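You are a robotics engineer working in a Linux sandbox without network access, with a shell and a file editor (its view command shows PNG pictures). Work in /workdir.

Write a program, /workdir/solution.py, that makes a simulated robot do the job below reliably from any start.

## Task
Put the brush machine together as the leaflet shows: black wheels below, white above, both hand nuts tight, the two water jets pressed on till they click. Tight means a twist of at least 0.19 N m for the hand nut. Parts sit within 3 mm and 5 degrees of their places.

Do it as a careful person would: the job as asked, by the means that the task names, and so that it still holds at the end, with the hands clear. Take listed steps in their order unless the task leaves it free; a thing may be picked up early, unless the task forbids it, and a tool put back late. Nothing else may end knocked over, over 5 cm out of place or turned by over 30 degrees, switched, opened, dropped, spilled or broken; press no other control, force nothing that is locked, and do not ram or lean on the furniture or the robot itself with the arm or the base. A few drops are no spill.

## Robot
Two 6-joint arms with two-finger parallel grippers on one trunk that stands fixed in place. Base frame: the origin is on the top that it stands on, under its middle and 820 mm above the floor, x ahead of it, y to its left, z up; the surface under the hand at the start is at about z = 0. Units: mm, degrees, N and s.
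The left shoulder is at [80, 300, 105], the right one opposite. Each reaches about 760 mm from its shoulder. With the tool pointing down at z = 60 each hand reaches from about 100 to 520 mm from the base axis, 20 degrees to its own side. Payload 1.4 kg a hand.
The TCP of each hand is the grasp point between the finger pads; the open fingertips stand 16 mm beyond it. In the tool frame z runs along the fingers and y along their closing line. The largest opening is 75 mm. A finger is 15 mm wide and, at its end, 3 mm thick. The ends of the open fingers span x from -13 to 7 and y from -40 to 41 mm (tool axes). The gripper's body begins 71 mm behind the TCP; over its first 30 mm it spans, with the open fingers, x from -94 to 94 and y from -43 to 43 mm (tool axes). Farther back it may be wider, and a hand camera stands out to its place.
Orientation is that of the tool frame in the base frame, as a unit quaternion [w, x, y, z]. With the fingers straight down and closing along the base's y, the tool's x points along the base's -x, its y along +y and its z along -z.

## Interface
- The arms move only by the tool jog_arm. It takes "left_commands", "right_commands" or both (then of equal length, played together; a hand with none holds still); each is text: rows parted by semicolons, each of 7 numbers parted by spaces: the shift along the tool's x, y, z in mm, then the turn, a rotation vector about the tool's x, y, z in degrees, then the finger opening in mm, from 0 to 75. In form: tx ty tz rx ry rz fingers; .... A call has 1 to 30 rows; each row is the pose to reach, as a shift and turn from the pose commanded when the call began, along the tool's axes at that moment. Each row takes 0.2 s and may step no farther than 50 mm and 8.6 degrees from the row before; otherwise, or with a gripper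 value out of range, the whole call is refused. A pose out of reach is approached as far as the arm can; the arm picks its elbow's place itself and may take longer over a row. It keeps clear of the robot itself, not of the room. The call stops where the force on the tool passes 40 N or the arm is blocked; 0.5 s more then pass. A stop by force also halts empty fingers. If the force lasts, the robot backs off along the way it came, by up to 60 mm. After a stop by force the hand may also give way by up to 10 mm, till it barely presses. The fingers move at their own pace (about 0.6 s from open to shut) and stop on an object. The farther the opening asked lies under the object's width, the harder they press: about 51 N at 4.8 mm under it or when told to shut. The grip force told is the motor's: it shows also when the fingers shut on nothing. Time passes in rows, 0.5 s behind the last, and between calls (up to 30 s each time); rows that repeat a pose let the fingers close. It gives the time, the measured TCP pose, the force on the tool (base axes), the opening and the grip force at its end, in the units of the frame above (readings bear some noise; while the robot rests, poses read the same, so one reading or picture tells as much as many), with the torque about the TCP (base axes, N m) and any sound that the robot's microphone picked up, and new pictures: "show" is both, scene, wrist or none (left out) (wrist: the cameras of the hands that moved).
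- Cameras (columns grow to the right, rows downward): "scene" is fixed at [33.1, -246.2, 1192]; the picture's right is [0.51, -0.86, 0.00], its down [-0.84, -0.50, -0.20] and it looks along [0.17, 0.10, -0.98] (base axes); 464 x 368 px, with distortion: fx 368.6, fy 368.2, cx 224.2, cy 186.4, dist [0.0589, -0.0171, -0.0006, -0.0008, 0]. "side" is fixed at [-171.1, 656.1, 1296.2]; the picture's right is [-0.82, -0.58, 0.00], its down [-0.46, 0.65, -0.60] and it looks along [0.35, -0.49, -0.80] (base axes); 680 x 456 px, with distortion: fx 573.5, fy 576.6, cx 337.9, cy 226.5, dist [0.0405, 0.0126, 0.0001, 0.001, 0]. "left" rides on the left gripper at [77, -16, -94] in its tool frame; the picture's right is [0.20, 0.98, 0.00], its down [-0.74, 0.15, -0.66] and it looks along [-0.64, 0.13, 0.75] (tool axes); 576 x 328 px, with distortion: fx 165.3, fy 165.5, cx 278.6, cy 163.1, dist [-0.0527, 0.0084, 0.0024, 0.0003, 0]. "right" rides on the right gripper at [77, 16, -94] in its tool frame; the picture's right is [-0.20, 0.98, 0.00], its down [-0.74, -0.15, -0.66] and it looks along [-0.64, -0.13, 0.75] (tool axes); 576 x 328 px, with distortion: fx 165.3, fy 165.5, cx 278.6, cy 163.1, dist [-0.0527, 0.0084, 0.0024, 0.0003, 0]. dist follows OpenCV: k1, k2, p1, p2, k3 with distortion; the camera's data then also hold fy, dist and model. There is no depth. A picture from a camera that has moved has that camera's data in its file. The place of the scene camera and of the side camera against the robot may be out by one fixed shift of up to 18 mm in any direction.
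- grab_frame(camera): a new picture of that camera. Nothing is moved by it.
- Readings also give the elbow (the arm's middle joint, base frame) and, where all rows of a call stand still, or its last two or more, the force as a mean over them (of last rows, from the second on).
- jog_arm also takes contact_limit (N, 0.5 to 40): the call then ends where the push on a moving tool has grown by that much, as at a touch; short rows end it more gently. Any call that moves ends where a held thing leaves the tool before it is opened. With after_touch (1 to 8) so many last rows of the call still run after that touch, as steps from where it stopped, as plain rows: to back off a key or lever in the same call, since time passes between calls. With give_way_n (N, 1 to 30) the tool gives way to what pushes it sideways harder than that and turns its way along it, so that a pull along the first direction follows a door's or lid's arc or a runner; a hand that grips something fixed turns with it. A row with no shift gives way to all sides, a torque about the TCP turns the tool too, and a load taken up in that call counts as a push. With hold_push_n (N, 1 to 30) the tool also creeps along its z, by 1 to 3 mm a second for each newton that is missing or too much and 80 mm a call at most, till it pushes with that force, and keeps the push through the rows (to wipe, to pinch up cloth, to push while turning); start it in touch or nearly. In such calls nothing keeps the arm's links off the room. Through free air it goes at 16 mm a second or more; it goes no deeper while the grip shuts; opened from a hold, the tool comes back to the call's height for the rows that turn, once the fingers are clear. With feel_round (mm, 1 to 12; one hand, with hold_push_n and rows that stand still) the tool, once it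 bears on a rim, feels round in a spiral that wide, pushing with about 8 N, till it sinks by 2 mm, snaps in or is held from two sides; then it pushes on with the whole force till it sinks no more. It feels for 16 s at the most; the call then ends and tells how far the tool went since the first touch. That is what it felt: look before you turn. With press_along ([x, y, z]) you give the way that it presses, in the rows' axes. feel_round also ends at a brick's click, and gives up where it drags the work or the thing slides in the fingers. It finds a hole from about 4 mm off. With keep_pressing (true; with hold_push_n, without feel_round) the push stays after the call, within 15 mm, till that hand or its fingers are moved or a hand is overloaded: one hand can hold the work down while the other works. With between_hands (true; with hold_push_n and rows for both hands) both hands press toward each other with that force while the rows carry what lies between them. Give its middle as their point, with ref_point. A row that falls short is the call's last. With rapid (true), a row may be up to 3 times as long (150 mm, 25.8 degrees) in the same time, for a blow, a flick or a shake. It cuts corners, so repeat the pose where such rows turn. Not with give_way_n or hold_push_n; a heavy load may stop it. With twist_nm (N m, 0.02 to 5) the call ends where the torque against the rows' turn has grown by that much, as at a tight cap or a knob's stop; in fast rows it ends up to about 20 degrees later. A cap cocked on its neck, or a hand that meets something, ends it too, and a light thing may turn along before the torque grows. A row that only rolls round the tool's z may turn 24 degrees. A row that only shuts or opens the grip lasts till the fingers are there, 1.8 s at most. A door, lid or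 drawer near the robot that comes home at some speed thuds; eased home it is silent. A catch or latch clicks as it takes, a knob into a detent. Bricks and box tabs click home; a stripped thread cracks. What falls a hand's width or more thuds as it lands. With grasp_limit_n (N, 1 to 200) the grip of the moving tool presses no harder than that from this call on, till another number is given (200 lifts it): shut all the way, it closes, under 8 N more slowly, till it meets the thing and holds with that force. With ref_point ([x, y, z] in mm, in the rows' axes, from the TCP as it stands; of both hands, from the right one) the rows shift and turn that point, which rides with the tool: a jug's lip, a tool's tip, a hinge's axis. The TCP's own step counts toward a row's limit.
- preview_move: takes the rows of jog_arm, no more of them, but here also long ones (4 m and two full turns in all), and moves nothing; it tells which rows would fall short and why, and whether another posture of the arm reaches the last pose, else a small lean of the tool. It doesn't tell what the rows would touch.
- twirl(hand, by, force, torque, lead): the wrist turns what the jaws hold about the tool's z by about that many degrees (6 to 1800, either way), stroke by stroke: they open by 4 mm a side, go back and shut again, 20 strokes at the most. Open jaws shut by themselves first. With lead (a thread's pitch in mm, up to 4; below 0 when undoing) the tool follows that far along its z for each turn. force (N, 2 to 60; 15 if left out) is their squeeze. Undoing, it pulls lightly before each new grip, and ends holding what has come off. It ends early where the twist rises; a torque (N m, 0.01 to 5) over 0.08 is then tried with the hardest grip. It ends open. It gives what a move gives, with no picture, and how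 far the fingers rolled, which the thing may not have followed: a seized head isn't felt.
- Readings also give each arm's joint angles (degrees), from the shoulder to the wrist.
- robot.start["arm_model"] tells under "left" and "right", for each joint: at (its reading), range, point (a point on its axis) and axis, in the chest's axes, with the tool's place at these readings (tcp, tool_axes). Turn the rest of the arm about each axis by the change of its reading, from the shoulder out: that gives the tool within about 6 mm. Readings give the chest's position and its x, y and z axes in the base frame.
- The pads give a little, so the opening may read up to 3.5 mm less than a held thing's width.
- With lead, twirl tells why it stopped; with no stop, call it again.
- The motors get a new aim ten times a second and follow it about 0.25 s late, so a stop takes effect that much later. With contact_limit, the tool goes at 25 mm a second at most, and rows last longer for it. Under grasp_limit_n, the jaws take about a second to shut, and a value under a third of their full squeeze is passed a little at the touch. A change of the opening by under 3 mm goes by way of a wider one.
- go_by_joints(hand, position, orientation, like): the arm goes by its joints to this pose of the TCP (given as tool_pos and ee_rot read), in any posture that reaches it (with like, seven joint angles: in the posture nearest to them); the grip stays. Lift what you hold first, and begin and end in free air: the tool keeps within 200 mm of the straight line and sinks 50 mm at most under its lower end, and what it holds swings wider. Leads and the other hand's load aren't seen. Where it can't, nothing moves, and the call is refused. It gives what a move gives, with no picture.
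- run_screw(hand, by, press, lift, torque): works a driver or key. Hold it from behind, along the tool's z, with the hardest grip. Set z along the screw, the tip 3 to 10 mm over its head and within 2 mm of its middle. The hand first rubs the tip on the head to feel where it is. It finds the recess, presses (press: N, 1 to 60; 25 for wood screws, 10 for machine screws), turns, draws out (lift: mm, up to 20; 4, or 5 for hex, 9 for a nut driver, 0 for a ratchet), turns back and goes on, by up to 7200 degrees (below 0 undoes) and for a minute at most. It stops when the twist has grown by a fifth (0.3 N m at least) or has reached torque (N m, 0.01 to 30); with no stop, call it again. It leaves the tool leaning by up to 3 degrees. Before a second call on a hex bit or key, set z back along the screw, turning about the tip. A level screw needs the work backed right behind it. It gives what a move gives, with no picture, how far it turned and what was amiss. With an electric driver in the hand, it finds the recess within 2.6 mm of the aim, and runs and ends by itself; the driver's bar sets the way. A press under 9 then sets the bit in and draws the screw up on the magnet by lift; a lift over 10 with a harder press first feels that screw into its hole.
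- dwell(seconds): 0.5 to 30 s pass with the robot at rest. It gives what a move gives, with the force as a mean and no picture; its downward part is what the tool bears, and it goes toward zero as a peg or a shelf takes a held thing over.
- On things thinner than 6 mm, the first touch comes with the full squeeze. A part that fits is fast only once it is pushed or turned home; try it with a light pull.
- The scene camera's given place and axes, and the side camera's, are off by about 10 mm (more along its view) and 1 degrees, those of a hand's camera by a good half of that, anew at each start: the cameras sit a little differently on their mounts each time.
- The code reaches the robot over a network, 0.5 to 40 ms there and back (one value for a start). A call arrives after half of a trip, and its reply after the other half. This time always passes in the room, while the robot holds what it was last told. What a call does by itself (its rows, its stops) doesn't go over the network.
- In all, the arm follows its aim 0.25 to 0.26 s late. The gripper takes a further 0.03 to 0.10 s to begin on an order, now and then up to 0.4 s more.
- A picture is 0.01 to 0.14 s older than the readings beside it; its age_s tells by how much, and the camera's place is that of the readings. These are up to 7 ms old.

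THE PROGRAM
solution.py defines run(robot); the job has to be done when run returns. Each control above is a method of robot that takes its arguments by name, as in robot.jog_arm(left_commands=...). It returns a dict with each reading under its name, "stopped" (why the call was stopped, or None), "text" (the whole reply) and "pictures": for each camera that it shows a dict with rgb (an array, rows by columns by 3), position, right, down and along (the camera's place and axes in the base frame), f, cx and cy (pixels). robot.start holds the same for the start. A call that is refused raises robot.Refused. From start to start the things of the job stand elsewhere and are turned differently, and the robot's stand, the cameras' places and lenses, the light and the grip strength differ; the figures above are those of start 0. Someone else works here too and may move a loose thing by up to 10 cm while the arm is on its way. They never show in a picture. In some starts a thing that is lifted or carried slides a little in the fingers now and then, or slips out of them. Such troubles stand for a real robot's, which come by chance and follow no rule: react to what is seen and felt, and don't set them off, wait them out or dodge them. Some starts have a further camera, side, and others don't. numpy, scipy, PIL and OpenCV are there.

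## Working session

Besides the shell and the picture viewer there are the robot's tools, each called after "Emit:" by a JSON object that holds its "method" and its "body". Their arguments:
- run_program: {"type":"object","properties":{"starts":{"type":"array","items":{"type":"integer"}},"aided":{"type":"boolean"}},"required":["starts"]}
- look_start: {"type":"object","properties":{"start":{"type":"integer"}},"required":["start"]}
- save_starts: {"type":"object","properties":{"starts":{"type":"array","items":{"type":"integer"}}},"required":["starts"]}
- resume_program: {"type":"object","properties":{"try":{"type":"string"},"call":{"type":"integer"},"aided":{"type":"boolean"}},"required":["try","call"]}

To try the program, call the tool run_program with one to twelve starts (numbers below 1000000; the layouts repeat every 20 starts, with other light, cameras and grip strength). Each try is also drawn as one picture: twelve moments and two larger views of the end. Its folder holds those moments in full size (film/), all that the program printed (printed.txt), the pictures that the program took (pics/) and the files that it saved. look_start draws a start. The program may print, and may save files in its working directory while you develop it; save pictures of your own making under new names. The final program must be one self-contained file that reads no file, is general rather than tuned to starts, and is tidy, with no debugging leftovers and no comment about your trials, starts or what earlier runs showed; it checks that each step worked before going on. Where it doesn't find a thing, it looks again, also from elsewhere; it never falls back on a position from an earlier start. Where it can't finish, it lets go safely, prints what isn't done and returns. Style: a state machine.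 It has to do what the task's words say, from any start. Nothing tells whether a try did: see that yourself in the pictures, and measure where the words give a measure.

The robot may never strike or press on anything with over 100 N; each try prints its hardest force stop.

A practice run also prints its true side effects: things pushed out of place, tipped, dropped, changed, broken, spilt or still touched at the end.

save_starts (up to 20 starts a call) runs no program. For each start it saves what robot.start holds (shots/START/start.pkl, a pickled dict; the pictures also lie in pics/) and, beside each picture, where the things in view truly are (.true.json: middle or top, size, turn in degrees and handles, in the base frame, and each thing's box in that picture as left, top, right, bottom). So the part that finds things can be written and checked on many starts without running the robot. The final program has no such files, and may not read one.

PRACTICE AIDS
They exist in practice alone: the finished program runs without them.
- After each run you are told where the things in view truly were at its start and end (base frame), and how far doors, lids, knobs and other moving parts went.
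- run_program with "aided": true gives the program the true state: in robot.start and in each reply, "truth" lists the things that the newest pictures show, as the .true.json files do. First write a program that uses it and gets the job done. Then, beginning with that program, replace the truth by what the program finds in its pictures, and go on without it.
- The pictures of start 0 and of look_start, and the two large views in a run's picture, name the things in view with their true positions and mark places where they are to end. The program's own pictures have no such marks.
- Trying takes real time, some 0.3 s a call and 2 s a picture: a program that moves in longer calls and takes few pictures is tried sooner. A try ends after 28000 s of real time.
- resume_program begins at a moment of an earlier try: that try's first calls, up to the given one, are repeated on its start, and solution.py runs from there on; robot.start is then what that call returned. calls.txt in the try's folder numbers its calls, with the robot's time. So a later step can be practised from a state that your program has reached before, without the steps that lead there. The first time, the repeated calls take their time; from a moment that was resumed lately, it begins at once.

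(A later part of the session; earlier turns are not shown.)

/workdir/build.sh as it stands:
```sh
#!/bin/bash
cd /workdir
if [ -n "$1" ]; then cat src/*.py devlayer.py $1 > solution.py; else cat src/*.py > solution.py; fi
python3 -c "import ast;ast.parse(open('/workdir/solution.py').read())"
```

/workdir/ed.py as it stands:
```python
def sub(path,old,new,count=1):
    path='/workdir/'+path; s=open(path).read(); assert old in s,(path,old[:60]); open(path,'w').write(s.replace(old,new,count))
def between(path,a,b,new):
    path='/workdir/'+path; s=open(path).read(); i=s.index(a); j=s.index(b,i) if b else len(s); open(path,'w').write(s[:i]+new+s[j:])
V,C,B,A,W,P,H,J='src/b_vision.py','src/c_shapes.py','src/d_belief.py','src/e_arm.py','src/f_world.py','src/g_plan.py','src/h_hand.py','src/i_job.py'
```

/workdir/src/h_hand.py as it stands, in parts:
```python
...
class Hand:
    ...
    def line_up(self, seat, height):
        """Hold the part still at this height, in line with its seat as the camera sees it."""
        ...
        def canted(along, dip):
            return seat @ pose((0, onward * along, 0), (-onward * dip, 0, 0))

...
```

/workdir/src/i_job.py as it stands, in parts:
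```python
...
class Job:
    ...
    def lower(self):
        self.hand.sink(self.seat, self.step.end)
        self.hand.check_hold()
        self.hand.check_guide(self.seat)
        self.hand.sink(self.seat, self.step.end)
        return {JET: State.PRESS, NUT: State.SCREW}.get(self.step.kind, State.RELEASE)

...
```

```bash
cd /workdir; cat src/h_hand.py
```

```text
# ---------------------------------------------------------------------------
# A hand at work. A seat is a part's pose in the machine's axes; heights are counted up from it.
# ---------------------------------------------------------------------------

STAGE = 12.0                 # mm of one go toward a contact; the soft joints keep the push of so much small
MOST_STROKES = 60
TIGHT = 0.55                 # N m as read, with the wrist's own friction


class Hand:
    def __init__(self, bench, arm):
        self.bench, self.arm = bench, arm
        self.watcher = None

    # Taking hold and letting go

    def gripping(self):
        return self.arm.held is not None and self.arm.width > self.arm.held.kind.width / 3

    def grip(self, part, grasp):
        bench, arm, kind = self.bench, self.arm, part.kind
        hover = hover_height(kind)
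        bench.travel(arm, self.above(part, grasp, hover + 6), kind.opening)
        arm.settle(self.above(part, grasp, hover), within=3, tries=2)
        part.loosen(resting(kind, 2, 0))
        if bench.look(arm, part)[1].get(part, 0) < 0.85 * SEEN:
            raise Lost(part, "is not where it was")
        for height in np.linspace(hover, 2, int(hover / 20) + 2)[1:]:
            arm.move(self.above(part, grasp, height), pace=5)
            self.check_depth(part, grasp, height + 12)
        if bench.look(arm)[1].get(part, 1) < 0.5 * SEEN:
            raise Lost(part, "is not between the fingers")
        arm.settle(self.above(part, grasp, 0), within=1.3)
        self.check_depth(part, grasp, 5)
        arm.fingers(0)
        if not -5 < arm.width - kind.width < 4:
            raise Lost(part, "is not between the closed fingers")
        part.hand_to(arm)
        arm.held = part
        part.pose = self.squared(part.pose, grasp)
        levered = abs(grasp[2, 1]) * kind.width / 2      # a hand that leans sideways tips the part up on one edge
        part.loosen((1.0, 0.3, 0.3 + levered, 0.3, 0.7, 1.0 if kind.symmetry else 0), arm.level())
        bench.look(arm)

    @staticmethod
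    def squared(placed, grasp):
        """A part's pose in the tool's axes once the closing pads have centred it and set it square."""
        across = grasp[:3, 1] * (1, 1, 0) / norm(grasp[:2, 1])
        point, across = apply(placed, grasp[:3, 3] - across * (across @ grasp[:3, 3])), placed[:3, :3] @ across
        return pose(point * (1, 0, 1), np.degrees(np.cross(across, (0, 1, 0)))) @ pose(-point) @ placed

    def check_depth(self, part, grasp, height):
        if self.arm.place()[2, 3] > self.above(part, grasp, height)[2, 3]:
            raise Trouble(f"the fingers do not get down to the {part.kind.name}")

    def risen(self, kind, placed, grasp, height):
        """The tool's pose that has a part, so grasped, this far over that pose, leaning as little as the reach asks."""
        shares = np.linspace(0, 1, 7 if kind is GUARD else 1)
        tools = [nudged(placed, lifting(kind, height, share)) @ grasp for share in shares]
        return next((tool for tool in tools[:-1] if self.arm.chain.leeway(self.arm.angles_for(tool)) > 3), tools[-1])

    def above(self, part, grasp, height):
        """The tool's pose this far over the grasp, level even if the part is not."""
        tool = upright(yaw=yaw_of(part.place())) @ grasp
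        tool[:3, 3] = apply(part.place(), grasp[:3, 3])
        return self.risen(part.kind, tool, pose(), height)

    def raised(self, placed, height):
        """The tool's pose that has the held part this far over that one."""
        return self.risen(self.arm.held.kind, placed, inverse(self.arm.held.pose), height)

    def lift(self):
        placed, top = self.arm.held.place(), 35
        if self.arm.held.kind is GUARD:
            placed, top = upright(placed[:3, 3], yaw_of(placed)), 50
        self.arm.follow(self.arm.way(self.raised(placed, height) for height in np.arange(8, top, 8)))

    def check_hold(self):
        """See that the held part is still in the fingers, and how it sits there."""
        part = self.arm.held
        if self.gripping():
            part.loosen((0.5, 0.1, 0.5, 0.1, 0.5, 0.1), self.arm.level())
            eyes = [self.watcher, self.arm] if self.watcher else [self.arm]
            support = [self.bench.look(eye)[1] for eye in eyes]
            if max((shares[part] for shares in support if part in shares), default=1) > 0.6 * SEEN:
                return support[-1]
        raise Trouble(f"the {part.kind.name} has slipped")

    def let_go(self):
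        part = self.arm.held
        part.hand_to(None)
        self.arm.held = None
        self.arm.fingers(part.kind.opening)
        return part

    def draw_back(self, kind):
        """Take the open fingers up and back from a part."""
        arm = self.arm
        arm.move(arm.eased(shifted(arm.place(), z=hover_height(kind) - 6)), pace=8)
        if kind is not GUARD:
            arm.move(arm.eased(shifted(arm.place(), *apply(upright(yaw=heading(arm.place())), (-30, 0, 8)))))

    def set_down(self, placed):
        arm, part = self.arm, self.arm.held
        self.bench.travel(arm, self.raised(placed, 45))
        self.check_hold()
        arm.settle(self.raised(placed, 30 if part.kind is GUARD else 9), within=2, tries=2)
        arm.move(self.raised(placed, -2.5), pace=3)
        self.let_go()
        part.restart(upright((*part.pose[:2, 3], placed[2, 3]), yaw_of(part.pose)), resting(part.kind, 3, 2))
        self.draw_back(part.kind)

    def unload(self):
        """Lower the held part onto whatever is under it, and let go."""
        arm = self.arm
        arm.synchronise()
        points, depth = apply(arm.place(), self.bench.bulk(arm)), 0
        while min(self.bench.clearance(points - (0, 0, depth)), points[:, 2].min() - depth - BOARD) > 1:
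            depth += 3
        with contextlib.suppress(Trouble):
            arm.move(arm.eased(shifted(arm.place(), z=-depth)), pace=8)
        self.draw_back(self.let_go().kind)

    # Fitting

    def over(self, seat, height):
        return self.raised(self.bench.machine.place() @ seat, height)

    def height(self, seat):
        return (inverse(self.bench.machine.place() @ seat) @ self.arm.held.place())[2, 3]

    def line_up(self, seat, height):
        """Hold the part still at this height, in line with its seat as the camera sees it."""
        for tolerance in (1.0, 1.1, 1.4, 1.4):
            self.arm.settle(self.over(seat, height), within=0.8, tries=2)
            self.check_hold()
            miss = gap(self.over(seat, height) @ self.arm.held.pose, self.arm.held.place())
            if norm(miss[:2]) < tolerance and abs(miss[2]) < 2.5:
                break

    def lower(self, seat, height, push=0.0):
        """Take the part toward this height, and tell how far above it it ends."""
        self.arm.move(self.over(seat, height), pace=3, push=push)
        return self.height(seat) - height

    def slot_in(self, seat, mouth):
        """Dip the guard's free end into its slot, slide it up to the slot's end, and only then lower the held end."""
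        onward = -np.sign(inverse(self.arm.held.pose)[1, 3])

        def canted(along, dip):
            return seat @ pose((0, onward * along, 0), (-onward * dip, 0, 0))

        self.line_up(canted(-5, 3), mouth + 12)
        for along, dip, depth in ((-5, 3, 6), (3, 3, 6), (1.5, 0, 14)):
            self.lower(canted(along, dip), mouth - depth)

    def stir(self, seat, height, radius, push):
        """Circle with the part while bearing down toward this height, so that it finds its way."""
        centre, shares = self.over(seat, height), np.arange(1, 25) / 24
        sizes = radius * np.minimum(np.minimum(3 * shares, 1), 6 * (1 - shares))
        circle = zip(sizes * np.cos(6 * np.pi * shares), sizes * np.sin(6 * np.pi * shares))
        self.arm.follow(self.arm.way(shifted(centre, x, y) for x, y in circle), push=push)
        self.lower(seat, self.height(seat))

    def check_guide(self, seat):
        """Refuse to go on with a part that has been turned aside, or is deeper than its seat."""
        part = self.arm.held
        miss = gap(part.place(), self.bench.machine.place() @ seat)
        if part.kind.aside(miss) > 7 or miss[2] < -4.5:
            raise Trouble(f"the {part.kind.name} has missed its guide")

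    def sink(self, seat, end):
        """Lower the part to this height, stage by stage, and stir it free where it catches."""
        radii = [2, 3.5, 2, 5, 3.5]
        while self.height(seat) > end + (2 if len(radii) > 3 else 3.5):
            goal = max(self.height(seat) - STAGE, end - 1)
            if self.lower(seat, goal) > 3 and self.lower(seat, goal, push=2) > 3:
                self.lower(seat, self.height(seat))
                self.check_hold()
                self.check_guide(seat)
                if not radii:
                    raise Trouble(f"the {self.arm.held.kind.name} does not go down")
                if self.height(seat) > end + 2:
                    radius = radii.pop(0)
                    self.stir(seat, self.height(seat) - 0.5, radius, 2 + radius)

    def withdraw(self, seat, height):
        """Take the part back up to this height. Tells whether it came."""
        while self.height(seat) < height - 5:
            start = self.height(seat)
            for pull in (0, 4, 8):
                self.lower(seat, min(start + STAGE, height), -pull)
                if self.height(seat) > start + 3:
                    break
            else:
                self.lower(seat, self.height(seat))
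                return False
        return True

    def press(self, seat):
        """Press a jet on till it clicks: straight down at first, then circling, each time from a little higher."""
        presses = [(7, 0), (11, 0), (9, 1.5), (13, 2.5), (17, 1.5), (11, 4)]
        while "snap" not in self.arm.heard:
            if not presses:
                raise Trouble("the water jet does not click on")
            push, radius = presses.pop(0)
            self.check_guide(seat)
            if radius:
                self.lower(seat, 4)
                self.stir(seat, -1.5, radius, push)
            else:
                self.lower(seat, self.height(seat) - 1, push)
        self.lower(seat, self.height(seat) + 0.5)

    # Screwing. The nut counts as a part of the machine, and the hand goes by the shaft.

    def twist(self):
        """The torque against a clockwise turn."""
        return self.arm.reply[f"{self.arm.side}_wrist_torque"][2]

    def swing(self, nut, grasp, first, last, pace, sink=0.0, **options):
        """Turn the hand about the shaft, from the first yaw on the machine to the last."""
        yaws = np.linspace(first, last, int(np.ceil(abs(last - first) / pace)) + 1)[1:]
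        frame, centre = self.bench.machine.place(), nut.pose[:3, 3] - (0, 0, sink)
        self.arm.follow(self.arm.way(frame @ upright(centre, yaw) @ grasp for yaw in yaws), **options)

    def hand_yaw(self, grasp):
        return yaw_of(inverse(self.bench.machine.place()) @ self.arm.place() @ inverse(grasp))

    def screw(self, step, first, last):
        """Turn the held nut down, stroke by stroke, till it is tight. Tells the twist; the fingers end open."""
        bench, arm, nut = self.bench, self.arm, self.arm.held
        grasp, heights = inverse(nut.pose), []
        yaw = first + wrap(self.hand_yaw(grasp) - first)
        on_shaft = shifted(upright(step.seat, yaw), z=self.height(pose(step.seat)))
        nut.restart(on_shaft, resting(NUT, 0.3, 1), bench.machine)
        arm.held = None
        for _ in range(MOST_STROKES):
            heights.append(nut.pose[2, 3] - step.seat[2])
            if heights[-1] < -4 or (len(heights) > 16 and heights[-16] - heights[-1] < 1):
                break
            pace = 7 if heights[-1] > 2 else 3.5
            self.swing(nut, grasp, yaw, min(last, yaw - 1), pace, sink=0.5, push=3.5, twist_nm=0.7 * TIGHT)
            tight = arm.stopped and wrap(self.hand_yaw(grasp) - last) > 12 and self.tighten(nut, grasp)
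            twist, turned = self.twist(), wrap(self.hand_yaw(grasp) - yaw)
            yaw += turned
            self.swing(nut, grasp, yaw, yaw - 0.1, 7)
            arm.fingers(NUT.opening + 4)
            nut.pose = upright(nut.pose[:3, 3] + (0, 0, turned / 360 * THREAD_PITCH), yaw_of(nut.pose) + turned)
            nut.loosen((0, 0, 0.5, 0, 0, 5))
            if tight:
                return twist
            arm.synchronise()
            next_grip = min(first + 16 - (first + 16 - yaw_of(nut.pose)) % NUT.symmetry, first)
            self.swing(nut, grasp, yaw, next_grip + 0.1, 7)
            yaw = next_grip
            bench.look(arm, nut)
            arm.fingers(0)
            if not -5 < arm.width - NUT.width < 5:
                raise Lost(nut, "is not on its shaft")
        raise Trouble("the hand nut does not run down its thread")

    def tighten(self, nut, grasp):
        """Turn on in small steps, reading the twist at rest. Tells whether the nut stands the full twist."""
        yaws = self.hand_yaw(grasp) - np.arange(0, 16, 1.5)
        for start, end in itertools.pairwise(yaws):
            self.swing(nut, grasp, start, end, 2, push=1)
            if self.twist() > TIGHT:
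                return True
        return False
```

```bash
cd /workdir; cat src/i_job.py; cat exp6.py
```

```text
# ---------------------------------------------------------------------------
# The job, as a state machine. Each state is a method that gives the next state.
# ---------------------------------------------------------------------------

TROUBLES_PER_STEP = 9

# Where the hands look at the machine from: the place in its axes, the yaw and the pitch.
MACHINE_VIEWS = {"right": (((-95, 0, 170), 10, 22), ((-115, 0, 80), 10, 25),
                           ((-105, 95, 120), 35, 25), ((-40, -140, 170), 30, 28)),
                 "left": (((-45, 235, 70), -50, 25), ((-110, 185, 60), -40, 25))}
GUARD_VIEW = ((-45, 190, 110), -40, 40)

# Where each hand first looks over its side of the table from: x, y and the yaw.
TABLE_VIEWS = {"left": ((280, 300, 0), (400, 300, 0), (450, 330, 0)),
               "right": ((290, -450, -10), (360, -470, 25), (370, -440, -45))}


class State(Enum):
    PREPARE = auto()      # unfold the arms and find where their cameras sit
    LOCATE = auto()       # find the machine base
    SURVEY = auto()       # find the parts
    CHOOSE = auto()       # take up the leaflet's next step and plan it
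    SEARCH = auto()       # look for a part that is missing
    PICK = auto()
    SET_DOWN = auto()     # stand the part on the table, for the other arm or a fresh grip
    BRING = auto()
    SLOT_IN = auto()      # get both ends of the guard into their posts
    LOWER = auto()
    PRESS = auto()
    SCREW = auto()
    RELEASE = auto()
    VERIFY = auto()       # see where on its guide the part has ended
    RECOVER = auto()      # get the hand free after a trouble
    INSPECT = auto()      # look over the finished machine
    FINISH = auto()
    DONE = auto()


class Job:
    def __init__(self, robot):
        self.robot, self.bench = robot, Bench(robot)
        self.planner = Planner(self.bench)
        self.hands = {arm: Hand(self.bench, arm) for arm in (self.bench.right, self.bench.left)}
        self.to_do, self.mounted = leaflet(), {}
        self.plan = self.home = self.seat = self.stroke = self.last_seen = None
        self.located, self.fastened, self.troubles, self.relays = False, False, 0, 0

    @property
    def step(self):
        return self.to_do[0]

    @property
    def hand(self):
        return self.hands[self.plan.arm]

    def run(self):
        state = State.PREPARE
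        while state is not State.DONE:
            try:
                state = getattr(self, state.name.lower())()
            except (Trouble, self.robot.Refused) as trouble:
                state = self.after(state, trouble)

    def after(self, state, trouble):
        """The state that follows a trouble."""
        print(f"{state.name.lower()}: {trouble}")
        self.troubles += 1
        if state is State.PICK:
            self.planner.failed.append(self.plan.part.place() @ self.plan.grasp)
        if isinstance(trouble, Lost):
            self.forget(trouble.thing)
        for arm in self.hands:
            arm.in_step = False
        if state in (State.PREPARE, State.LOCATE, State.SURVEY, State.INSPECT):
            return state if self.troubles < TROUBLES_PER_STEP else State.FINISH
        return State.RECOVER if self.troubles < TROUBLES_PER_STEP + 3 else State.FINISH

    def forget(self, thing):
        if thing is self.bench.machine:
            self.located = False
        else:
            self.last_seen = thing.place()[:3, 3]
            self.bench.things.remove(thing)

    def view_machine(self, arm, offset, yaw, pitch):
        bench, frame = self.bench, self.bench.machine.place()
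        if not bench.other(arm).held:
            bench.park(bench.other(arm))
        return bench.view_from(arm, apply(frame, offset), yaw_of(frame) + yaw, pitch, bench.machine)

    # Getting ready

    def prepare(self):
        for arm in self.hands:
            arm.move(nudged(arm.place(), (0, 0, 25, 0, -8, 0)))
            arm.move(arm.rest_pose)
            arm.synchronise()
            arm.move(leaning((480, arm.rest_pose[1, 3], 330), 0, 65 + 2 * self.troubles))
            self.bench.calibrate_camera(arm)
            arm.move(arm.rest_pose)
        return State.LOCATE

    def locate(self):
        bench = self.bench
        for y in (-150, 150, -350, 350):
            arm = bench.left if y > 0 else bench.right
            bench.park(bench.other(arm))
            view, _ = bench.view_from(arm, (260 - 8 * self.troubles, y, 255), 10 * (-1) ** self.troubles, 22)
            if bench.find_machine(arm, view):
                break
        else:
            raise Trouble("the machine base is not in sight")
        for arm in self.hands:
            shares = [self.view_machine(arm, *view)[1].get(bench.machine, 0) for view in MACHINE_VIEWS[arm.side]]
            if np.mean(shares) < SEEN:
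                raise Trouble(f"the {arm.side} camera does not show the machine base")
        self.located = True
        return State.SURVEY

    def survey(self):
        bench = self.bench
        for arm in (bench.left, bench.right):
            bench.park(bench.other(arm))
            for x, y, yaw in TABLE_VIEWS[arm.side]:
                view, _ = bench.view_from(arm, (x, y, 150), yaw, 12)
                for kind in PARTS:
                    while len(bench.of_kind(kind)) < kind.count and bench.find(arm, view, kind, (x + 50, y), 260):
                        pass
                bench.look(arm, view=view)
        return State.CHOOSE

    # One step

    def choose(self):
        self.plan = None
        if self.troubles >= TROUBLES_PER_STEP:
            return State.FINISH
        if not self.located:
            return State.LOCATE
        if not self.to_do:
            return State.INSPECT
        parts = [part for part in self.bench.of_kind(self.step.kind) if part not in self.mounted.values()]
        if len(parts) < sum(step.kind is self.step.kind for step in self.to_do):
            return State.SEARCH
        self.plan = self.planner.plan(self.step, [part for part in parts if part.parent] or parts, self.relays)
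        return State.PICK

    def search(self):
        """Look on the part's guide if it had got there, then where it was last seen, then ever farther from there."""
        bench, step = self.bench, self.step
        arm, views = (bench.left, [GUARD_VIEW]) if step.kind is GUARD else (bench.right, MACHINE_VIEWS["right"][:3])
        for view in views if self.seat is not None else ():
            part = bench.find_on_guide(arm, self.view_machine(arm, *view)[0], step)
            if part:
                self.plan = Plan(part, arm, None, True)
                return State.VERIFY
        spots = grid((240, 340, 440), span(480, 120))
        centre = np.array([340.0, 0]) if self.last_seen is None else self.last_seen[:2]
        for number, spot in enumerate([centre, centre, *sorted(spots, key=lambda spot: norm(spot - centre))]):
            arm = bench.left if spot[1] > 50 else bench.right
            bench.park(bench.other(arm))
            yaw = arm.bearing(spot) + 35 * (number == 1) * np.sign(arm.stand[1] - spot[1])
            view, _ = bench.view_from(arm, apply(upright((*spot, 140), yaw), (-45, 0, 0)), yaw, 12)
            if bench.find(arm, view, step.kind, spot, 200, (BOARD, TABLE)):
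                bench.look(arm, view=view)
                return State.CHOOSE
        self.troubles += TROUBLES_PER_STEP // 2
        raise Trouble(f"the {step.kind.name} is nowhere to be seen")

    def pick(self):
        part, arm, grasp, direct = self.plan
        on_guide = part.parent is not None
        self.bench.park(self.bench.other(arm))
        self.seat = pose(self.step.seat) if on_guide else None
        self.fastened, arm.heard = False, ""
        self.hand.grip(part, grasp)
        if on_guide:
            self.choose_seat(yaw_of(inverse(self.bench.machine.place()) @ part.place()))
            return State.LOWER
        self.home = part.place()
        self.hand.lift()
        return State.BRING if direct else State.SET_DOWN

    def set_down(self):
        part, arm = self.plan.part, self.plan.arm
        placed = None if part.kind is GUARD else self.planner.stopover_for(arm, part, inverse(part.pose))
        self.seat = None
        self.relays += 1
        self.troubles += self.relays > 2
        self.hand.set_down(self.home if placed is None else placed)
        return State.CHOOSE

    def choose_seat(self, yaw=None):
        arm, step = self.plan.arm, self.step
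        grasp = inverse(arm.held.pose)
        if step.kind is NUT:
            self.stroke = self.planner.stroke_for(arm, step, grasp)
            yaw = self.stroke[0] - 25 if yaw is None else yaw
        elif yaw is None:
            placed = self.planner.seat_for(arm, step, grasp)[1]
            if placed is None:
                raise Trouble(f"the {step.kind.name} cannot be brought to its place")
            yaw = yaw_of(inverse(self.bench.machine.place()) @ placed)
        self.seat = upright(step.seat, yaw)

    def bring(self):
        bench, hand, step = self.bench, self.hand, self.step
        self.choose_seat()
        bench.travel(hand.arm, hand.over(self.seat, step.mouth + 15))
        if step.kind is GUARD:
            hand.watcher = bench.other(hand.arm)
            self.view_machine(hand.watcher, *GUARD_VIEW)
        if hand.check_hold().get(bench.machine, 1) < 0.5 * SEEN:
            raise Lost(bench.machine, "is not where it was")
        if step.kind is GUARD:
            return State.SLOT_IN
        hand.line_up(self.seat, step.mouth + 5)
        return State.LOWER

    def slot_in(self):
        self.hand.slot_in(self.seat, self.step.mouth)
        return State.LOWER

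    def lower(self):
        self.hand.sink(self.seat, self.step.end)
        self.hand.check_hold()
        self.hand.check_guide(self.seat)
        self.hand.sink(self.seat, self.step.end)
        return {JET: State.PRESS, NUT: State.SCREW}.get(self.step.kind, State.RELEASE)

    def press(self):
        self.hand.press(self.seat)
        print("The water jet has clicked on.")
        self.fastened = True
        return State.RELEASE

    def screw(self):
        twist = self.hand.screw(self.step, *self.stroke)
        print(f"The hand nut is tight: the wrist reads {twist:.2f} N m.")
        self.fastened = True
        self.hand.draw_back(NUT)
        return State.VERIFY

    def release(self):
        part = self.hand.let_go()
        turned = yaw_of(inverse(self.bench.machine.place()) @ part.pose)
        part.restart(upright(self.step.seat, turned), resting(part.kind, 0.5, 0.5), self.bench.machine)
        self.hand.draw_back(part.kind)
        return State.VERIFY

    def verify(self):
        bench, step, part = self.bench, self.step, self.plan.part
        part.loosen((0.5, 0.5, 1.5, 0.7, 0.7, 1))
        share = bench.look(self.hand.watcher or self.plan.arm)[1].get(part, 0)
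        self.hand.watcher = None
        if share < SEEN:
            raise Lost(part, "is not on its seat")
        miss = gap(part.pose, pose(step.seat))
        loose = part.kind in (JET, NUT) and not self.fastened
        if loose or part.kind.aside(miss) > 6 or abs(miss[2]) > 4 or tilt_of(part.pose) > 5:
            raise Trouble(f"the {part.kind.name} does not sit right")
        self.mounted[self.to_do.pop(0)] = part
        self.seat = self.last_seen = None
        self.troubles = self.relays = 0
        self.planner.failed.clear()
        return State.CHOOSE

    def recover(self):
        if not self.plan:
            return State.CHOOSE
        hand, part = self.hand, self.plan.part
        hand.watcher = None
        hand.arm.synchronise()
        if hand.gripping():
            near = self.seat is not None and norm(gap(hand.over(self.seat, 0), hand.arm.place())[:2]) < 30
            if near and not hand.withdraw(self.seat, self.step.mouth + 15):
                self.fastened = part.kind is JET
                return State.RELEASE
            may_go_on = self.plan.direct and self.located and self.troubles < TROUBLES_PER_STEP
            same_grip = self.troubles % 2 or part.kind is GUARD
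            return State.BRING if may_go_on and same_grip else State.SET_DOWN
        if hand.arm.held:
            self.forget(hand.let_go())
        hand.arm.fingers(part.kind.opening)
        self.plan = None
        hand.draw_back(part.kind)
        return State.CHOOSE

    # The end

    def inspect(self):
        """Look over the machine. A part that is in sight, but found in none of the pictures, is named as not done."""
        supports = [self.view_machine(self.bench.right, *view)[1] for view in MACHINE_VIEWS["right"][:3]]
        for step, part in self.mounted.items():
            if max((shares[part] for shares in supports if part in shares), default=1) < 0.5 * SEEN:
                self.to_do.append(step)
        return State.FINISH

    def finish(self):
        for arm, hand in self.hands.items():
            try:
                if arm.held:
                    hand.unload()
                self.bench.park(arm)
            except (Trouble, self.robot.Refused) as trouble:
                print(f"finish: {trouble}")
        undone = ", ".join(step.kind.name for step in self.to_do)
        print(f"Not done: {undone}" if undone else "The brush machine is together.")
        return State.DONE


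def run(robot):
    Job(robot).run()
def dev_run(robot):
    J=Job(robot); J.to_do=J.to_do[-1:]; Job.inspect=lambda j:State.FINISH
    ERR=[(0,0),(0,2.5),(0,-2.5),(2,1),(-2,-1),(0,0)]; k=[0]
    cs=Job.choose_seat
    def choose_seat(j,*a):
        cs(j,*a); j.seat=pose((*ERR[k[0]],0))@j.seat
    Job.choose_seat=choose_seat
    rel=Job.release
    def release(j):
        say('IN',ERR[k[0]],'troubles',j.troubles)
        if k[0]==len(ERR)-1: return rel(j)
        k[0]+=1; j.troubles=0
        if not j.hand.withdraw(j.seat,j.step.mouth+15): return rel(j)
        return State.BRING
    Job.release=release
    J.run()
```

```bash
cd /workdir; cp -r src old/src_016; python3 - <<'E'
from ed import *
sub(H,'''        self.line_up(canted(-5, 3), mouth + 12)
        for along, dip, depth in ((-5, 3, 6), (3, 3, 6), (1.5, 0, 14)):
            self.lower(canted(along, dip), mouth - depth)
''','''        self.line_up(canted(-6, 2.5), mouth + 12)
        for along, dip, depth, push in ((-6, 2.5, 4, 2), (8, 2.5, 4, 0), (7, 2, 15, 2)):
            self.lower(canted(along, dip), mouth - depth, push)
''')
E
./build.sh exp6.py; cat devlayer.py; cat src/e_arm.py
```

```text
# ----- development layer -----
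import pickle, time, traceback, functools, os
np.set_printoptions(precision=1, suppress=True, linewidth=200)
NAMES={'brush machine base':MACHINE,'splash pan':PAN,'sole brush':SOLE,'splash guard':GUARD,'black brush wheel':BLACK_WHEEL,'white brush wheel':WHITE_WHEEL,'spacer ring':SPACER,'clamp disc':DISC,'hand nut':NUT,'water jet':JET}
class Rec:
    def __init__(s,robot):
        s._r=robot; s.start=robot.start; s.Refused=robot.Refused; s.log=[]; s.clock=0; s.truth=robot.start.get('truth')
    def __getattr__(s,name):
        def call(**kw):
            try: r=getattr(s._r,name)(**kw)
            except s.Refused as x: s.log.append((name,kw,{'refused':str(x)})); raise
            e=dict(r); e.pop('text',None)
            if r.get('pictures'): e['pictures']={c:{**p,'rgb':cv2.imencode('.png',np.asarray(p['rgb']))[1].tobytes()} for c,p in r['pictures'].items()}
            s.log.append((name,kw,e)); s.clock=r.get('clock',s.clock)
            if r.get('truth'): s.truth=r['truth']
            extra={k:v for k,v in r.items() if 'reach' in k or not k.startswith(('left','right','chest','stopped')) and k not in('clock','text','pictures','truth','stopped','taken')}
            if extra or r.get('stopped'): say('   !!',r.get('stopped'),extra)
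            return r
        return call
    def dump(s): pickle.dump(dict(start=s.start,log=s.log),open('log.pkl','wb'))
REC=None
LINES=[]
def say(*a): LINES.append(' '.join(['%d %.0f'%(len(REC.log),REC.clock),*map(str,a)]))
def vs_truth(t):
    c=apply(t.place(),(0,0,30.5 if t.kind is MACHINE else {PAN:8.5,SOLE:18,NUT:11}.get(t.kind,t.kind.height/2)))
    T=[x for x in REC.truth or [] if NAMES.get(x['name']) is t.kind]
    if not T: return '-'
    x=min(T,key=lambda x:norm(c-x['centre'])); d=c-x['centre']
    return '%s%s%s'%(d,' y%.1f'%wrap(yaw_of(t.place())-x['yaw']-(0 if t.kind is NUT else 90),t.kind.symmetry) if t.kind.symmetry else '',' t%.1f/%s'%(tilt_of(t.place()),x['tilt']) if x['tilt'] or tilt_of(t.place())>1 else '')
def trace(cls,name,fmt=None,before=False):
    f=getattr(cls,name)
    @functools.wraps(f)
    def g(s,*a,**k):
        if before: say('>',name,*[getattr(x,'side',None) or getattr(getattr(x,'kind',x),'name','') for x in a])
        r=f(s,*a,**k)
        t=fmt(s,r,*a,**k) if fmt else None
        if t is not None: say(' ',name,t)
        return r
    setattr(cls,name,g)
def short(t): return ''.join(w[:3] for w in t.kind.name.split())
def look_fmt(b,r,arm,lead=None,view=None):
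    sup=r[1]; m=[t for t in (lead,arm.held,b.machine) if t in sup]
    return arm.side[0]+' '+' '.join('%s:%.2f'%(short(t),v) for t,v in sup.items())+' | '+' '.join(short(t)+vs_truth(t) for t in dict.fromkeys(m))
def force(arm): return 'F%s w%.1f'%(np.array(arm.reply[arm.side+'_ft_force']),arm.width)
def tr(name): return [(x['centre'],x['yaw'],x['tilt']) for x in REC.truth or [] if name in x['name']]
def near_truth(t):
    T=[x for x in REC.truth or [] if NAMES.get(x['name']) is t.kind]
    if not T: return ''
    x=min(T,key=lambda x:norm(apply(t.place(),(0,0,t.kind.height/2))-x['centre'])); return 'T%s y%s t%s'%(np.array(x['centre']),x['yaw'],x['tilt'])
def install():
    global print
    trace(Bench,'look',look_fmt)
    trace(Bench,'find',lambda b,r,arm,view,kind,*a,**k:kind.name+(' %s %s'%(r.place()[:3,3],vs_truth(r)) if r else ' -'))
    trace(Bench,'calibrate_camera',lambda b,r,arm:gap(arm.camera.pose,arm.stated_mount))
    trace(Arm,'fingers',lambda a,r,o:'%s %s'%(o,force(a)))
    for n in ('lower','stir'): trace(Hand,n,lambda j,r,seat,h,*a,**k:'to %.1f %s h %.1f off %s %s %s'%(h,a or k or '',j.height(seat),gap(j.arm.held.place(),j.bench.machine.place()@seat),force(j.arm),near_truth(j.arm.held)))
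    trace(Hand,'swing',lambda j,r,nut,grasp,a,b,*c,**k:'%.0f>%.0f at %.1f h %.1f tw %.2f %s %s'%(a,b,j.hand_yaw(grasp),nut.pose[2,3]-111,j.twist(),force(j.arm),near_truth(nut)) if k else None)
    trace(Bench,'retrace',lambda b,r,arm,v,t,*a:'MOVED '+short(t) if r else None)
    trace(Arm,'settle',lambda a,r,goal,**k:'%s droop %s'%(gap(a.place(),goal),a.droop*10))
    trace(Planner,'plan',lambda p,r,*a:'%s %s direct %s at %s head %.0f pitch %.0f q %s'%(short(r.part),r.arm.side,r.direct,r.part.place()[:3,3],heading(r.part.place()@r.grasp),180-tilt_of(r.grasp),r.arm.angles_for(r.part.place()@r.grasp).round()))
    trace(Planner,'stroke_for',lambda p,r,*a:np.array(r))
    for st in State:
        if st is not State.DONE: trace(Job,st.name.lower(),None,True)
    real=print
    def both(*a,**k): k and real(*a,**k); say('TROUBLE',*a); real('%d %.0f'%(len(REC.log),REC.clock),*a)
    print=both
def run(robot):
    global REC
    REC=Rec(robot); install(); t=time.process_time()
    try: dev_run(REC)
    except Exception: print(traceback.format_exc()[-500:])
    finally:
        REC.dump(); say('cpu %.0f'%(time.process_time()-t)); open('trace.txt','w').write('\n'.join(LINES)+'\n')
def which(robot):
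    p=[x for x in robot.start['truth'] if x['name']=='splash pan'][0]['centre']
    return min(PANS,key=lambda k:norm(np.array(PANS[k])-p[:2]))
PANS={0: [478.0, 343.0], 1: [470.0, 346.0], 2: [449.0, 336.0], 3: [430.0, 329.0], 4: [443.0, 335.0], 5: [463.0, 325.0], 7: [456.0, 341.0], 8: [480.0, 327.0], 9: [439.0, 337.0], 10: [473.0, 339.0], 11: [470.0, 325.0], 12: [442.0, 332.0], 13: [428.0, 326.0], 14: [440.0, 339.0], 15: [456.0, 330.0], 17: [459.0, 319.0], 18: [456.0, 333.0], 19: [464.0, 340.0]}
# ---------------------------------------------------------------------------
# An arm: where it truly is, and how to move it in spite of its soft, sticky joints
# ---------------------------------------------------------------------------

FRICTION = np.array([0.45, 0.68, 0.9, 1.0, 0.68, 0.67])   # degrees that a moving joint trails its aim
STIFFNESS = np.array([80, 80, 80, 10, 10, 10])            # N m per radian
SWAY = np.repeat([1.5, -1.35, 1.2, -1.05, 0.9, -0.75, 0.6], 2)
AHEAD = np.array([0, 25, 76, 79, 90, 0])                  # the tool pointing down, in front of the shoulder
STRAIGHTEST_ELBOW = 36.0                                  # a straighter arm is hard to place
ROW_MM, ROW_DEGREES, CALL_ROWS = 45.0, 7.5, 30

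# The hand's camera and the corners of its body, in tool axes, and how far each keeps from the upper arm.
HAND_CORNERS = np.vstack([(77, 0, -94), grid((-90, 5), both(45), (-100, -65))])
HAND_ROOM = np.array([97] + [64] * 8)

# An arm's errors, as (mean, sigma): joint offsets, sag, the tool's seat, the stand, link lengths, gear play,
# and a drift for what these leave over, which fades as the arm moves on.
ARM_ERRORS = np.array(
    [(0, 0.4)] * 3 + [(0, 3.0)] * 2 + [(0, 4.0)]
    + [(0.06, 0.06)] * 2 + [(0.35, 0.6)] * 2
    + [(3.8, 2.8), (0, 2.8), (-1.5, 2.8)] + [(0, 0.3)] * 3
    + [(0, 4.0)] * 3 + [(0, 0.8), (-1.1, 0.8), (0, 0.8)]
    + [(0, 0.5)] * 3
    + [(0.14, 0.08)] + [(0, 0.08)] * 3 + [(0.08, 0.08)] * 2
    + [(0, 0.7)] * 3 + [(0, 0.15)] * 3)
OFFSETS, STAND, DRIFT = slice(0, 6), slice(16, 19), slice(-6, None)


class Trouble(Exception):
    """A step did not go as it should."""


class Lost(Trouble):
    """A thing is not where it was thought to be."""

    def __init__(self, thing, words):
        super().__init__(f"the {thing.kind.name} {words}")
        self.thing = thing


class Chain:
    """The six turning joints of an arm, as the robot describes them."""

    def __init__(self, start, side):
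        model = start["arm_model"][side]
        chest = from_axes(start["chest position"], start["chest axes"])
        self.turning = [n for n, (low, high) in enumerate(model["range"]) if high > low]
        self.rest, self.limits, points, axes = (np.array(model[key], float)[self.turning]
                                                for key in ("at", "range", "point", "axis"))
        self.points = apply(chest, points)
        self.axes = axes @ chest[:3, :3].T / np.linalg.norm(axes, axis=1, keepdims=True)
        self.tool = chest @ from_axes(model["tcp"], model["tool_axes"])

    def frames(self, angles):
        """The tool's pose, and a point and the direction of each joint's axis."""
        turned, points, axes = np.eye(4), np.zeros((6, 3)), np.zeros((6, 3))
        for n, (point, axis, angle) in enumerate(zip(self.points, self.axes, angles - self.rest)):
            points[n], axes[n] = apply(turned, point), turned[:3, :3] @ axis
            joint = pose(turn=axis * angle)
            joint[:3, 3] = point - joint[:3, :3] @ point
            turned = turned @ joint
        return turned @ self.tool, points, axes

    def forward(self, angles):
        return self.frames(angles)[0]

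    def jacobian(self, angles):
        tool, points, axes = self.frames(angles)
        return np.vstack([np.radians(np.cross(axes, tool[:3, 3] - points)).T, axes.T])

    def solve(self, goal, angles, model=None):
        """The angles, from these on, at which the model of the arm has the tool at the goal; or None."""
        weights = np.array([1, 1, 1, 3.5, 3.5, 3.5])
        for _ in range(25):
            miss = gap(goal, (model or self.forward)(angles)) * weights
            if norm(miss) < 0.03:
                return angles
            slope = self.jacobian(angles) * weights[:, None]
            step = np.linalg.solve(slope.T @ slope + 0.005 * np.eye(6), slope.T @ miss)
            angles = angles + step * min(1, 25 / np.abs(step).max())
        return None

    def refined(self, angles, tool):
        """The joints' coarse readings, brought into line with the finer reading of the tool's pose."""
        weights = np.array([1, 1, 1, 1.5, 1.5, 1.5])
        slope = self.jacobian(angles) * weights[:, None]
        miss = gap(tool, self.forward(angles)) * weights
        return angles + np.linalg.solve(slope.T @ slope + np.eye(6), slope.T @ miss)

    def leeway(self, angles):
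        """Degrees to the nearest joint limit, or to where the hand would meet the upper arm."""
        if angles is None:
            return -90.0
        tool, points, _ = self.frames(angles)
        corners, upper = apply(tool, HAND_CORNERS) - points[1], points[2] - points[1]
        apart = np.linalg.norm(corners - np.outer(np.clip(corners @ upper / (upper @ upper), 0, 1), upper), axis=1)
        return min(*(angles - self.limits[:, 0]), *(self.limits[:, 1] - angles), *(apart - HAND_ROOM) / 2,
                   angles[2] - STRAIGHTEST_ELBOW)


class Arm:
    def __init__(self, robot, side, belief):
        self.robot, self.side, self.belief = robot, side, belief
        self.chain = Chain(robot.start, side)
        self.stand = self.chain.points[0] * (1, 1, 0)
        self.rest_pose = leaning((330, 1.4 * self.stand[1], 240), 0, 35)
        self.errors = ARM_ERRORS[:, 0].copy()
        self.slot = belief.enrol(self, self.first_doubt())
        self.droop = np.array([0, 0.12, 0.15, 0, 0, 0])
        self.heard, self.in_step = "", False
        self.opening, self.held, self.angles, self.aim = FULL_OPENING, None, self.chain.rest, self.chain.rest
        self.take_reading(robot.start)
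        self.aim, self.commanded = self.angles, self.chain.forward(self.angles)
        self.stated_mount = inverse(self.commanded) @ View(robot.start["pictures"][side]).stated
        self.camera = Thing(belief, None, self.stated_mount, (5, 3, 5, 0.5, 0.5, 0.5), self)

    # Where it is

    def first_doubt(self):
        """The errors' covariance. The joint offsets turn the hand, but hardly shift it in front of the shoulder."""
        mix = np.diag(ARM_ERRORS[:, 1])
        mix[STAND, OFFSETS] = -self.chain.jacobian(AHEAD)[:3] * ARM_ERRORS[OFFSETS, 1]
        return mix @ mix.T

    def take_reading(self, reply):
        w, x, y, z = reply[f"{self.side}_ee_rot"]
        measured = pose(reply[f"{self.side}_tool_pos"], Rotation.from_quat([x, y, z, w]).as_rotvec(degrees=True))
        self.take_pose(measured, np.array(reply[f"{self.side}_joint angles"], float)[self.chain.turning])
        self.width = reply[f"{self.side}_grip_width"]
        self.listen(reply)
        self.stopped = reply.get("stopped") or next((key for key in reply if "out of reach" in key), None)
        self.reply = reply

    def listen(self, reply):
        self.heard += str(reply.get("heard") or "")

    def take_pose(self, measured, rough):
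        angles = self.chain.refined(rough, measured)
        kept = np.exp(-(norm(angles - self.angles) + 0.3) / 12)
        drift = slice(self.slot.stop - 6, self.slot.stop)
        rows = self.belief.blank()
        rows[:, drift] = kept * np.eye(6)
        self.belief.carry(drift, rows, (1 - kept ** 2) * spread(*ARM_ERRORS[DRIFT, 1]))
        self.errors[DRIFT] *= kept
        self.angles = angles

    def error_slopes(self, angles, trailing):
        """The tool's pose with the joint offsets alone, and how each of the arm's errors steps it."""
        tool, points, axes = self.chain.frames(angles + self.errors[OFFSETS])
        joints = np.vstack([np.radians(np.cross(axes, tool[:3, 3] - points)).T, axes.T])
        masses = np.array([0, 1.4, 1.0, 0.45, 0, 0.7])
        centres = np.vstack([points[0], (points[1:3] + points[2:4]) / 2, points[[4, 4]], points[5] + 45 * tool[:3, 2]])
        arms = np.triu(np.ones((6, 6)))[..., None] * (centres - points[:, None]) * masses[:, None]
        load = (np.cross(arms.sum(1), (0, 0, -0.0098)) * axes).sum(1)
        links = np.diff(points[1:5], axis=0)
        lengths = np.vstack([links.T / np.linalg.norm(links, axis=1), np.zeros((3, 3))])
        return tool, np.hstack([joints, (joints * load)[:, 1:5], step_axes(tool), lever(tool[:3, 3] - self.stand),
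                                lengths, joints * np.tanh(3 * trailing), np.eye(6)])

    def place(self, angles=None):
        """The tool's true pose as far as it is known: now, or at rest at other angles."""
        trailing = self.angles - self.aim - self.droop if angles is None else 0
        tool, slopes = self.error_slopes(self.angles if angles is None else angles, trailing)
        return nudged(tool, slopes[:, 6:] @ self.errors[6:])

    def rows(self):
        rows = self.belief.blank()
        rows[:, self.slot] = self.error_slopes(self.angles, self.angles - self.aim - self.droop)[1]
        return rows

    def correct(self, step):
        self.errors += step

    def bodies(self):
        """The hand as (shape, pose) pairs in tool axes."""
        return [(FINGERS[side], pose((0, side * self.width / 2, 0))) for side in FINGERS] + [(PALM, pose())]

    def level(self):
        """Axes at the TCP, given in the tool's, whose y is the closing line and whose z points up."""
        up = self.place()[2]
        return pose(turn=(0, np.degrees(np.arctan2(up[0], up[2])), 0))

    # What it reaches

    def bearing(self, position):
        return np.degrees(np.arctan2(*(position[:2] - self.stand[:2])[::-1]))

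    def angles_for(self, goal, near=None):
        if near is None:
            bearing, (base, roll) = self.bearing(goal[:3, 3]), np.sign(self.chain.axes[[0, 5], 2])
            near = np.array([base * bearing, 25, 85, 50, 90, roll * np.clip(wrap(heading(goal) - bearing), -90, 90)])
        return self.chain.solve(goal, near, self.place)

    def eased(self, tool):
        """A nearby pose as it is, or leaning about the TCP as little as the arm's reach asks."""
        leans = sorted(grid(span(12, 3), span(12, 3)), key=norm)
        tools = (nudged(tool, (0, 0, 0, *lean, 0)) for lean in leans)
        return next((leant for leant in tools if self.chain.leeway(self.angles_for(leant, self.angles)) > 0), tool)

    def way(self, goals):
        """The angles that lead through these nearby poses."""
        path = [self.angles]
        for goal in goals:
            path.append(self.angles_for(goal, path[-1]))
            if self.chain.leeway(path[-1]) < min(-1, self.chain.leeway(self.angles)):
                raise Trouble(f"the {self.side} arm cannot reach")
        return path[1:]

    # Moving

    def command(self, aims, opening=None, **options):
        """Send these joint aims, row by row. Tells whether all of them were played."""
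        self.opening = self.opening if opening is None else opening
        targets, last = [], self.aim
        for aim in np.clip(aims, *self.chain.limits.T):
            way = gap(self.chain.forward(aim), self.chain.forward(last))
            count = int(max(norm(way[:3]) / ROW_MM, norm(way[3:]) / ROW_DEGREES) * 1.05) + 1
            targets += list(np.linspace(last, aim, count + 1)[1:])
            last = aim
        for first in range(0, len(targets), CALL_ROWS):
            batch = targets[first:first + CALL_ROWS]
            steps = [inverse(self.commanded) @ self.chain.forward(aim) for aim in batch]
            rows = "; ".join(" ".join(f"{value:.3f}" for value in (*step[:3, 3], *turn_of(step), self.opening))
                             for step in steps)
            self.take_reading(self.robot.jog_arm(**{f"{self.side}_commands": rows}, **options))
            self.aim = self.angles if self.stopped else batch[-1]
            self.commanded = self.chain.forward(self.aim)
            if self.stopped:
                self.in_step = False
                return False
        return True

    def follow(self, path, opening=None, push=0.0, sway=False, **limits):
        """Move through these angles, leading each joint by its friction, by the load and by a downward push.

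        Swaying at the end, ever less and the joints against each other, leaves each at rest on its aim.
        """
        lift = np.degrees(0.001) * ((self.held.kind.weight if self.held else 0) - push)
        aims, last, lead = [], self.angles, np.zeros(6)
        for angles in path:
            step, last = angles - last, angles
            lead = np.clip(lead + step / 0.15, -1, 1)
            jacobian = self.chain.jacobian(angles)
            rest = angles - self.droop + np.degrees(jacobian[2] * lift / STIFFNESS)
            aims.append(rest + FRICTION * lead)
        aims += aims[-1:] * (1 if np.abs(step).max() < 1.5 else 2)
        if sway:
            signs = min(grid(*[(1, -1)] * 6), key=lambda signs: norm(jacobian[:3] @ (signs * FRICTION)))
            aims += [rest + signs * FRICTION * share for share in (*SWAY, 0)]
        if not self.command(aims, opening, **limits) and not (limits and "torque" in self.stopped):
            raise Trouble(f"the {self.side} arm was stopped: {self.stopped}")

    def move(self, goal, pace=25.0, **options):
        """Go straight to the goal, at about so many mm a row. Tells the angles aimed at."""
        start = self.place(self.angles)
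        step = gap(goal, start)
        count = int(max(norm(step[:3]) / pace, norm(step[3:]) / 5)) + 1
        path = self.way(nudged(start, step * (n + 1) / count) for n in range(count))
        self.follow(path, **options)
        return path[-1]

    def settle(self, goal, within=1.0, tries=3):
        """Come to rest at the goal, in free air, and learn how far the joints hang off their aims there."""
        for _ in range(tries):
            self.synchronise()
            angles = self.move(goal, pace=8, sway=True)
            miss = self.angles - angles
            if np.abs(miss).max() > 1.5:
                self.in_step = False
            else:
                self.droop = np.clip(self.droop + miss * np.where(np.abs(miss) > 0.35, 0.8, 0.5), -FRICTION, FRICTION)
            if norm(gap(goal, self.place())[:3]) < within:
                break

    def fingers(self, opening):
        self.command([self.aim] * 2, opening)

    def synchronise(self):
        """Make certain, if there is any doubt, what pose the robot counts the next rows from."""
        if self.in_step:
            return
        goal, like = self.chain.forward(self.angles), np.zeros(len(self.reply[f"{self.side}_joint angles"]))
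        like[self.chain.turning] = self.angles
        x, y, z, w = Rotation.from_matrix(goal[:3, :3]).as_quat().tolist()
        self.aim, self.commanded, self.in_step = self.angles, goal, True
        with contextlib.suppress(self.robot.Refused):
            self.take_reading(self.robot.go_by_joints(hand=self.side, position=goal[:3, 3].tolist(),
                                                      orientation=[w, x, y, z], like=like.tolist()))
```

```bash
cd /workdir; python3 - <<'E'
from ed import *
sub(H,'((-6, 2.5, 4, 2), (8, 2.5, 4, 0), (7, 2, 15, 2))','((-6, 2.5, 6, 2), (8, 2.5, 5, 0), (7, 2, 16, 2))')
E
./build.sh exp6.py
```

```text
(no output)
```

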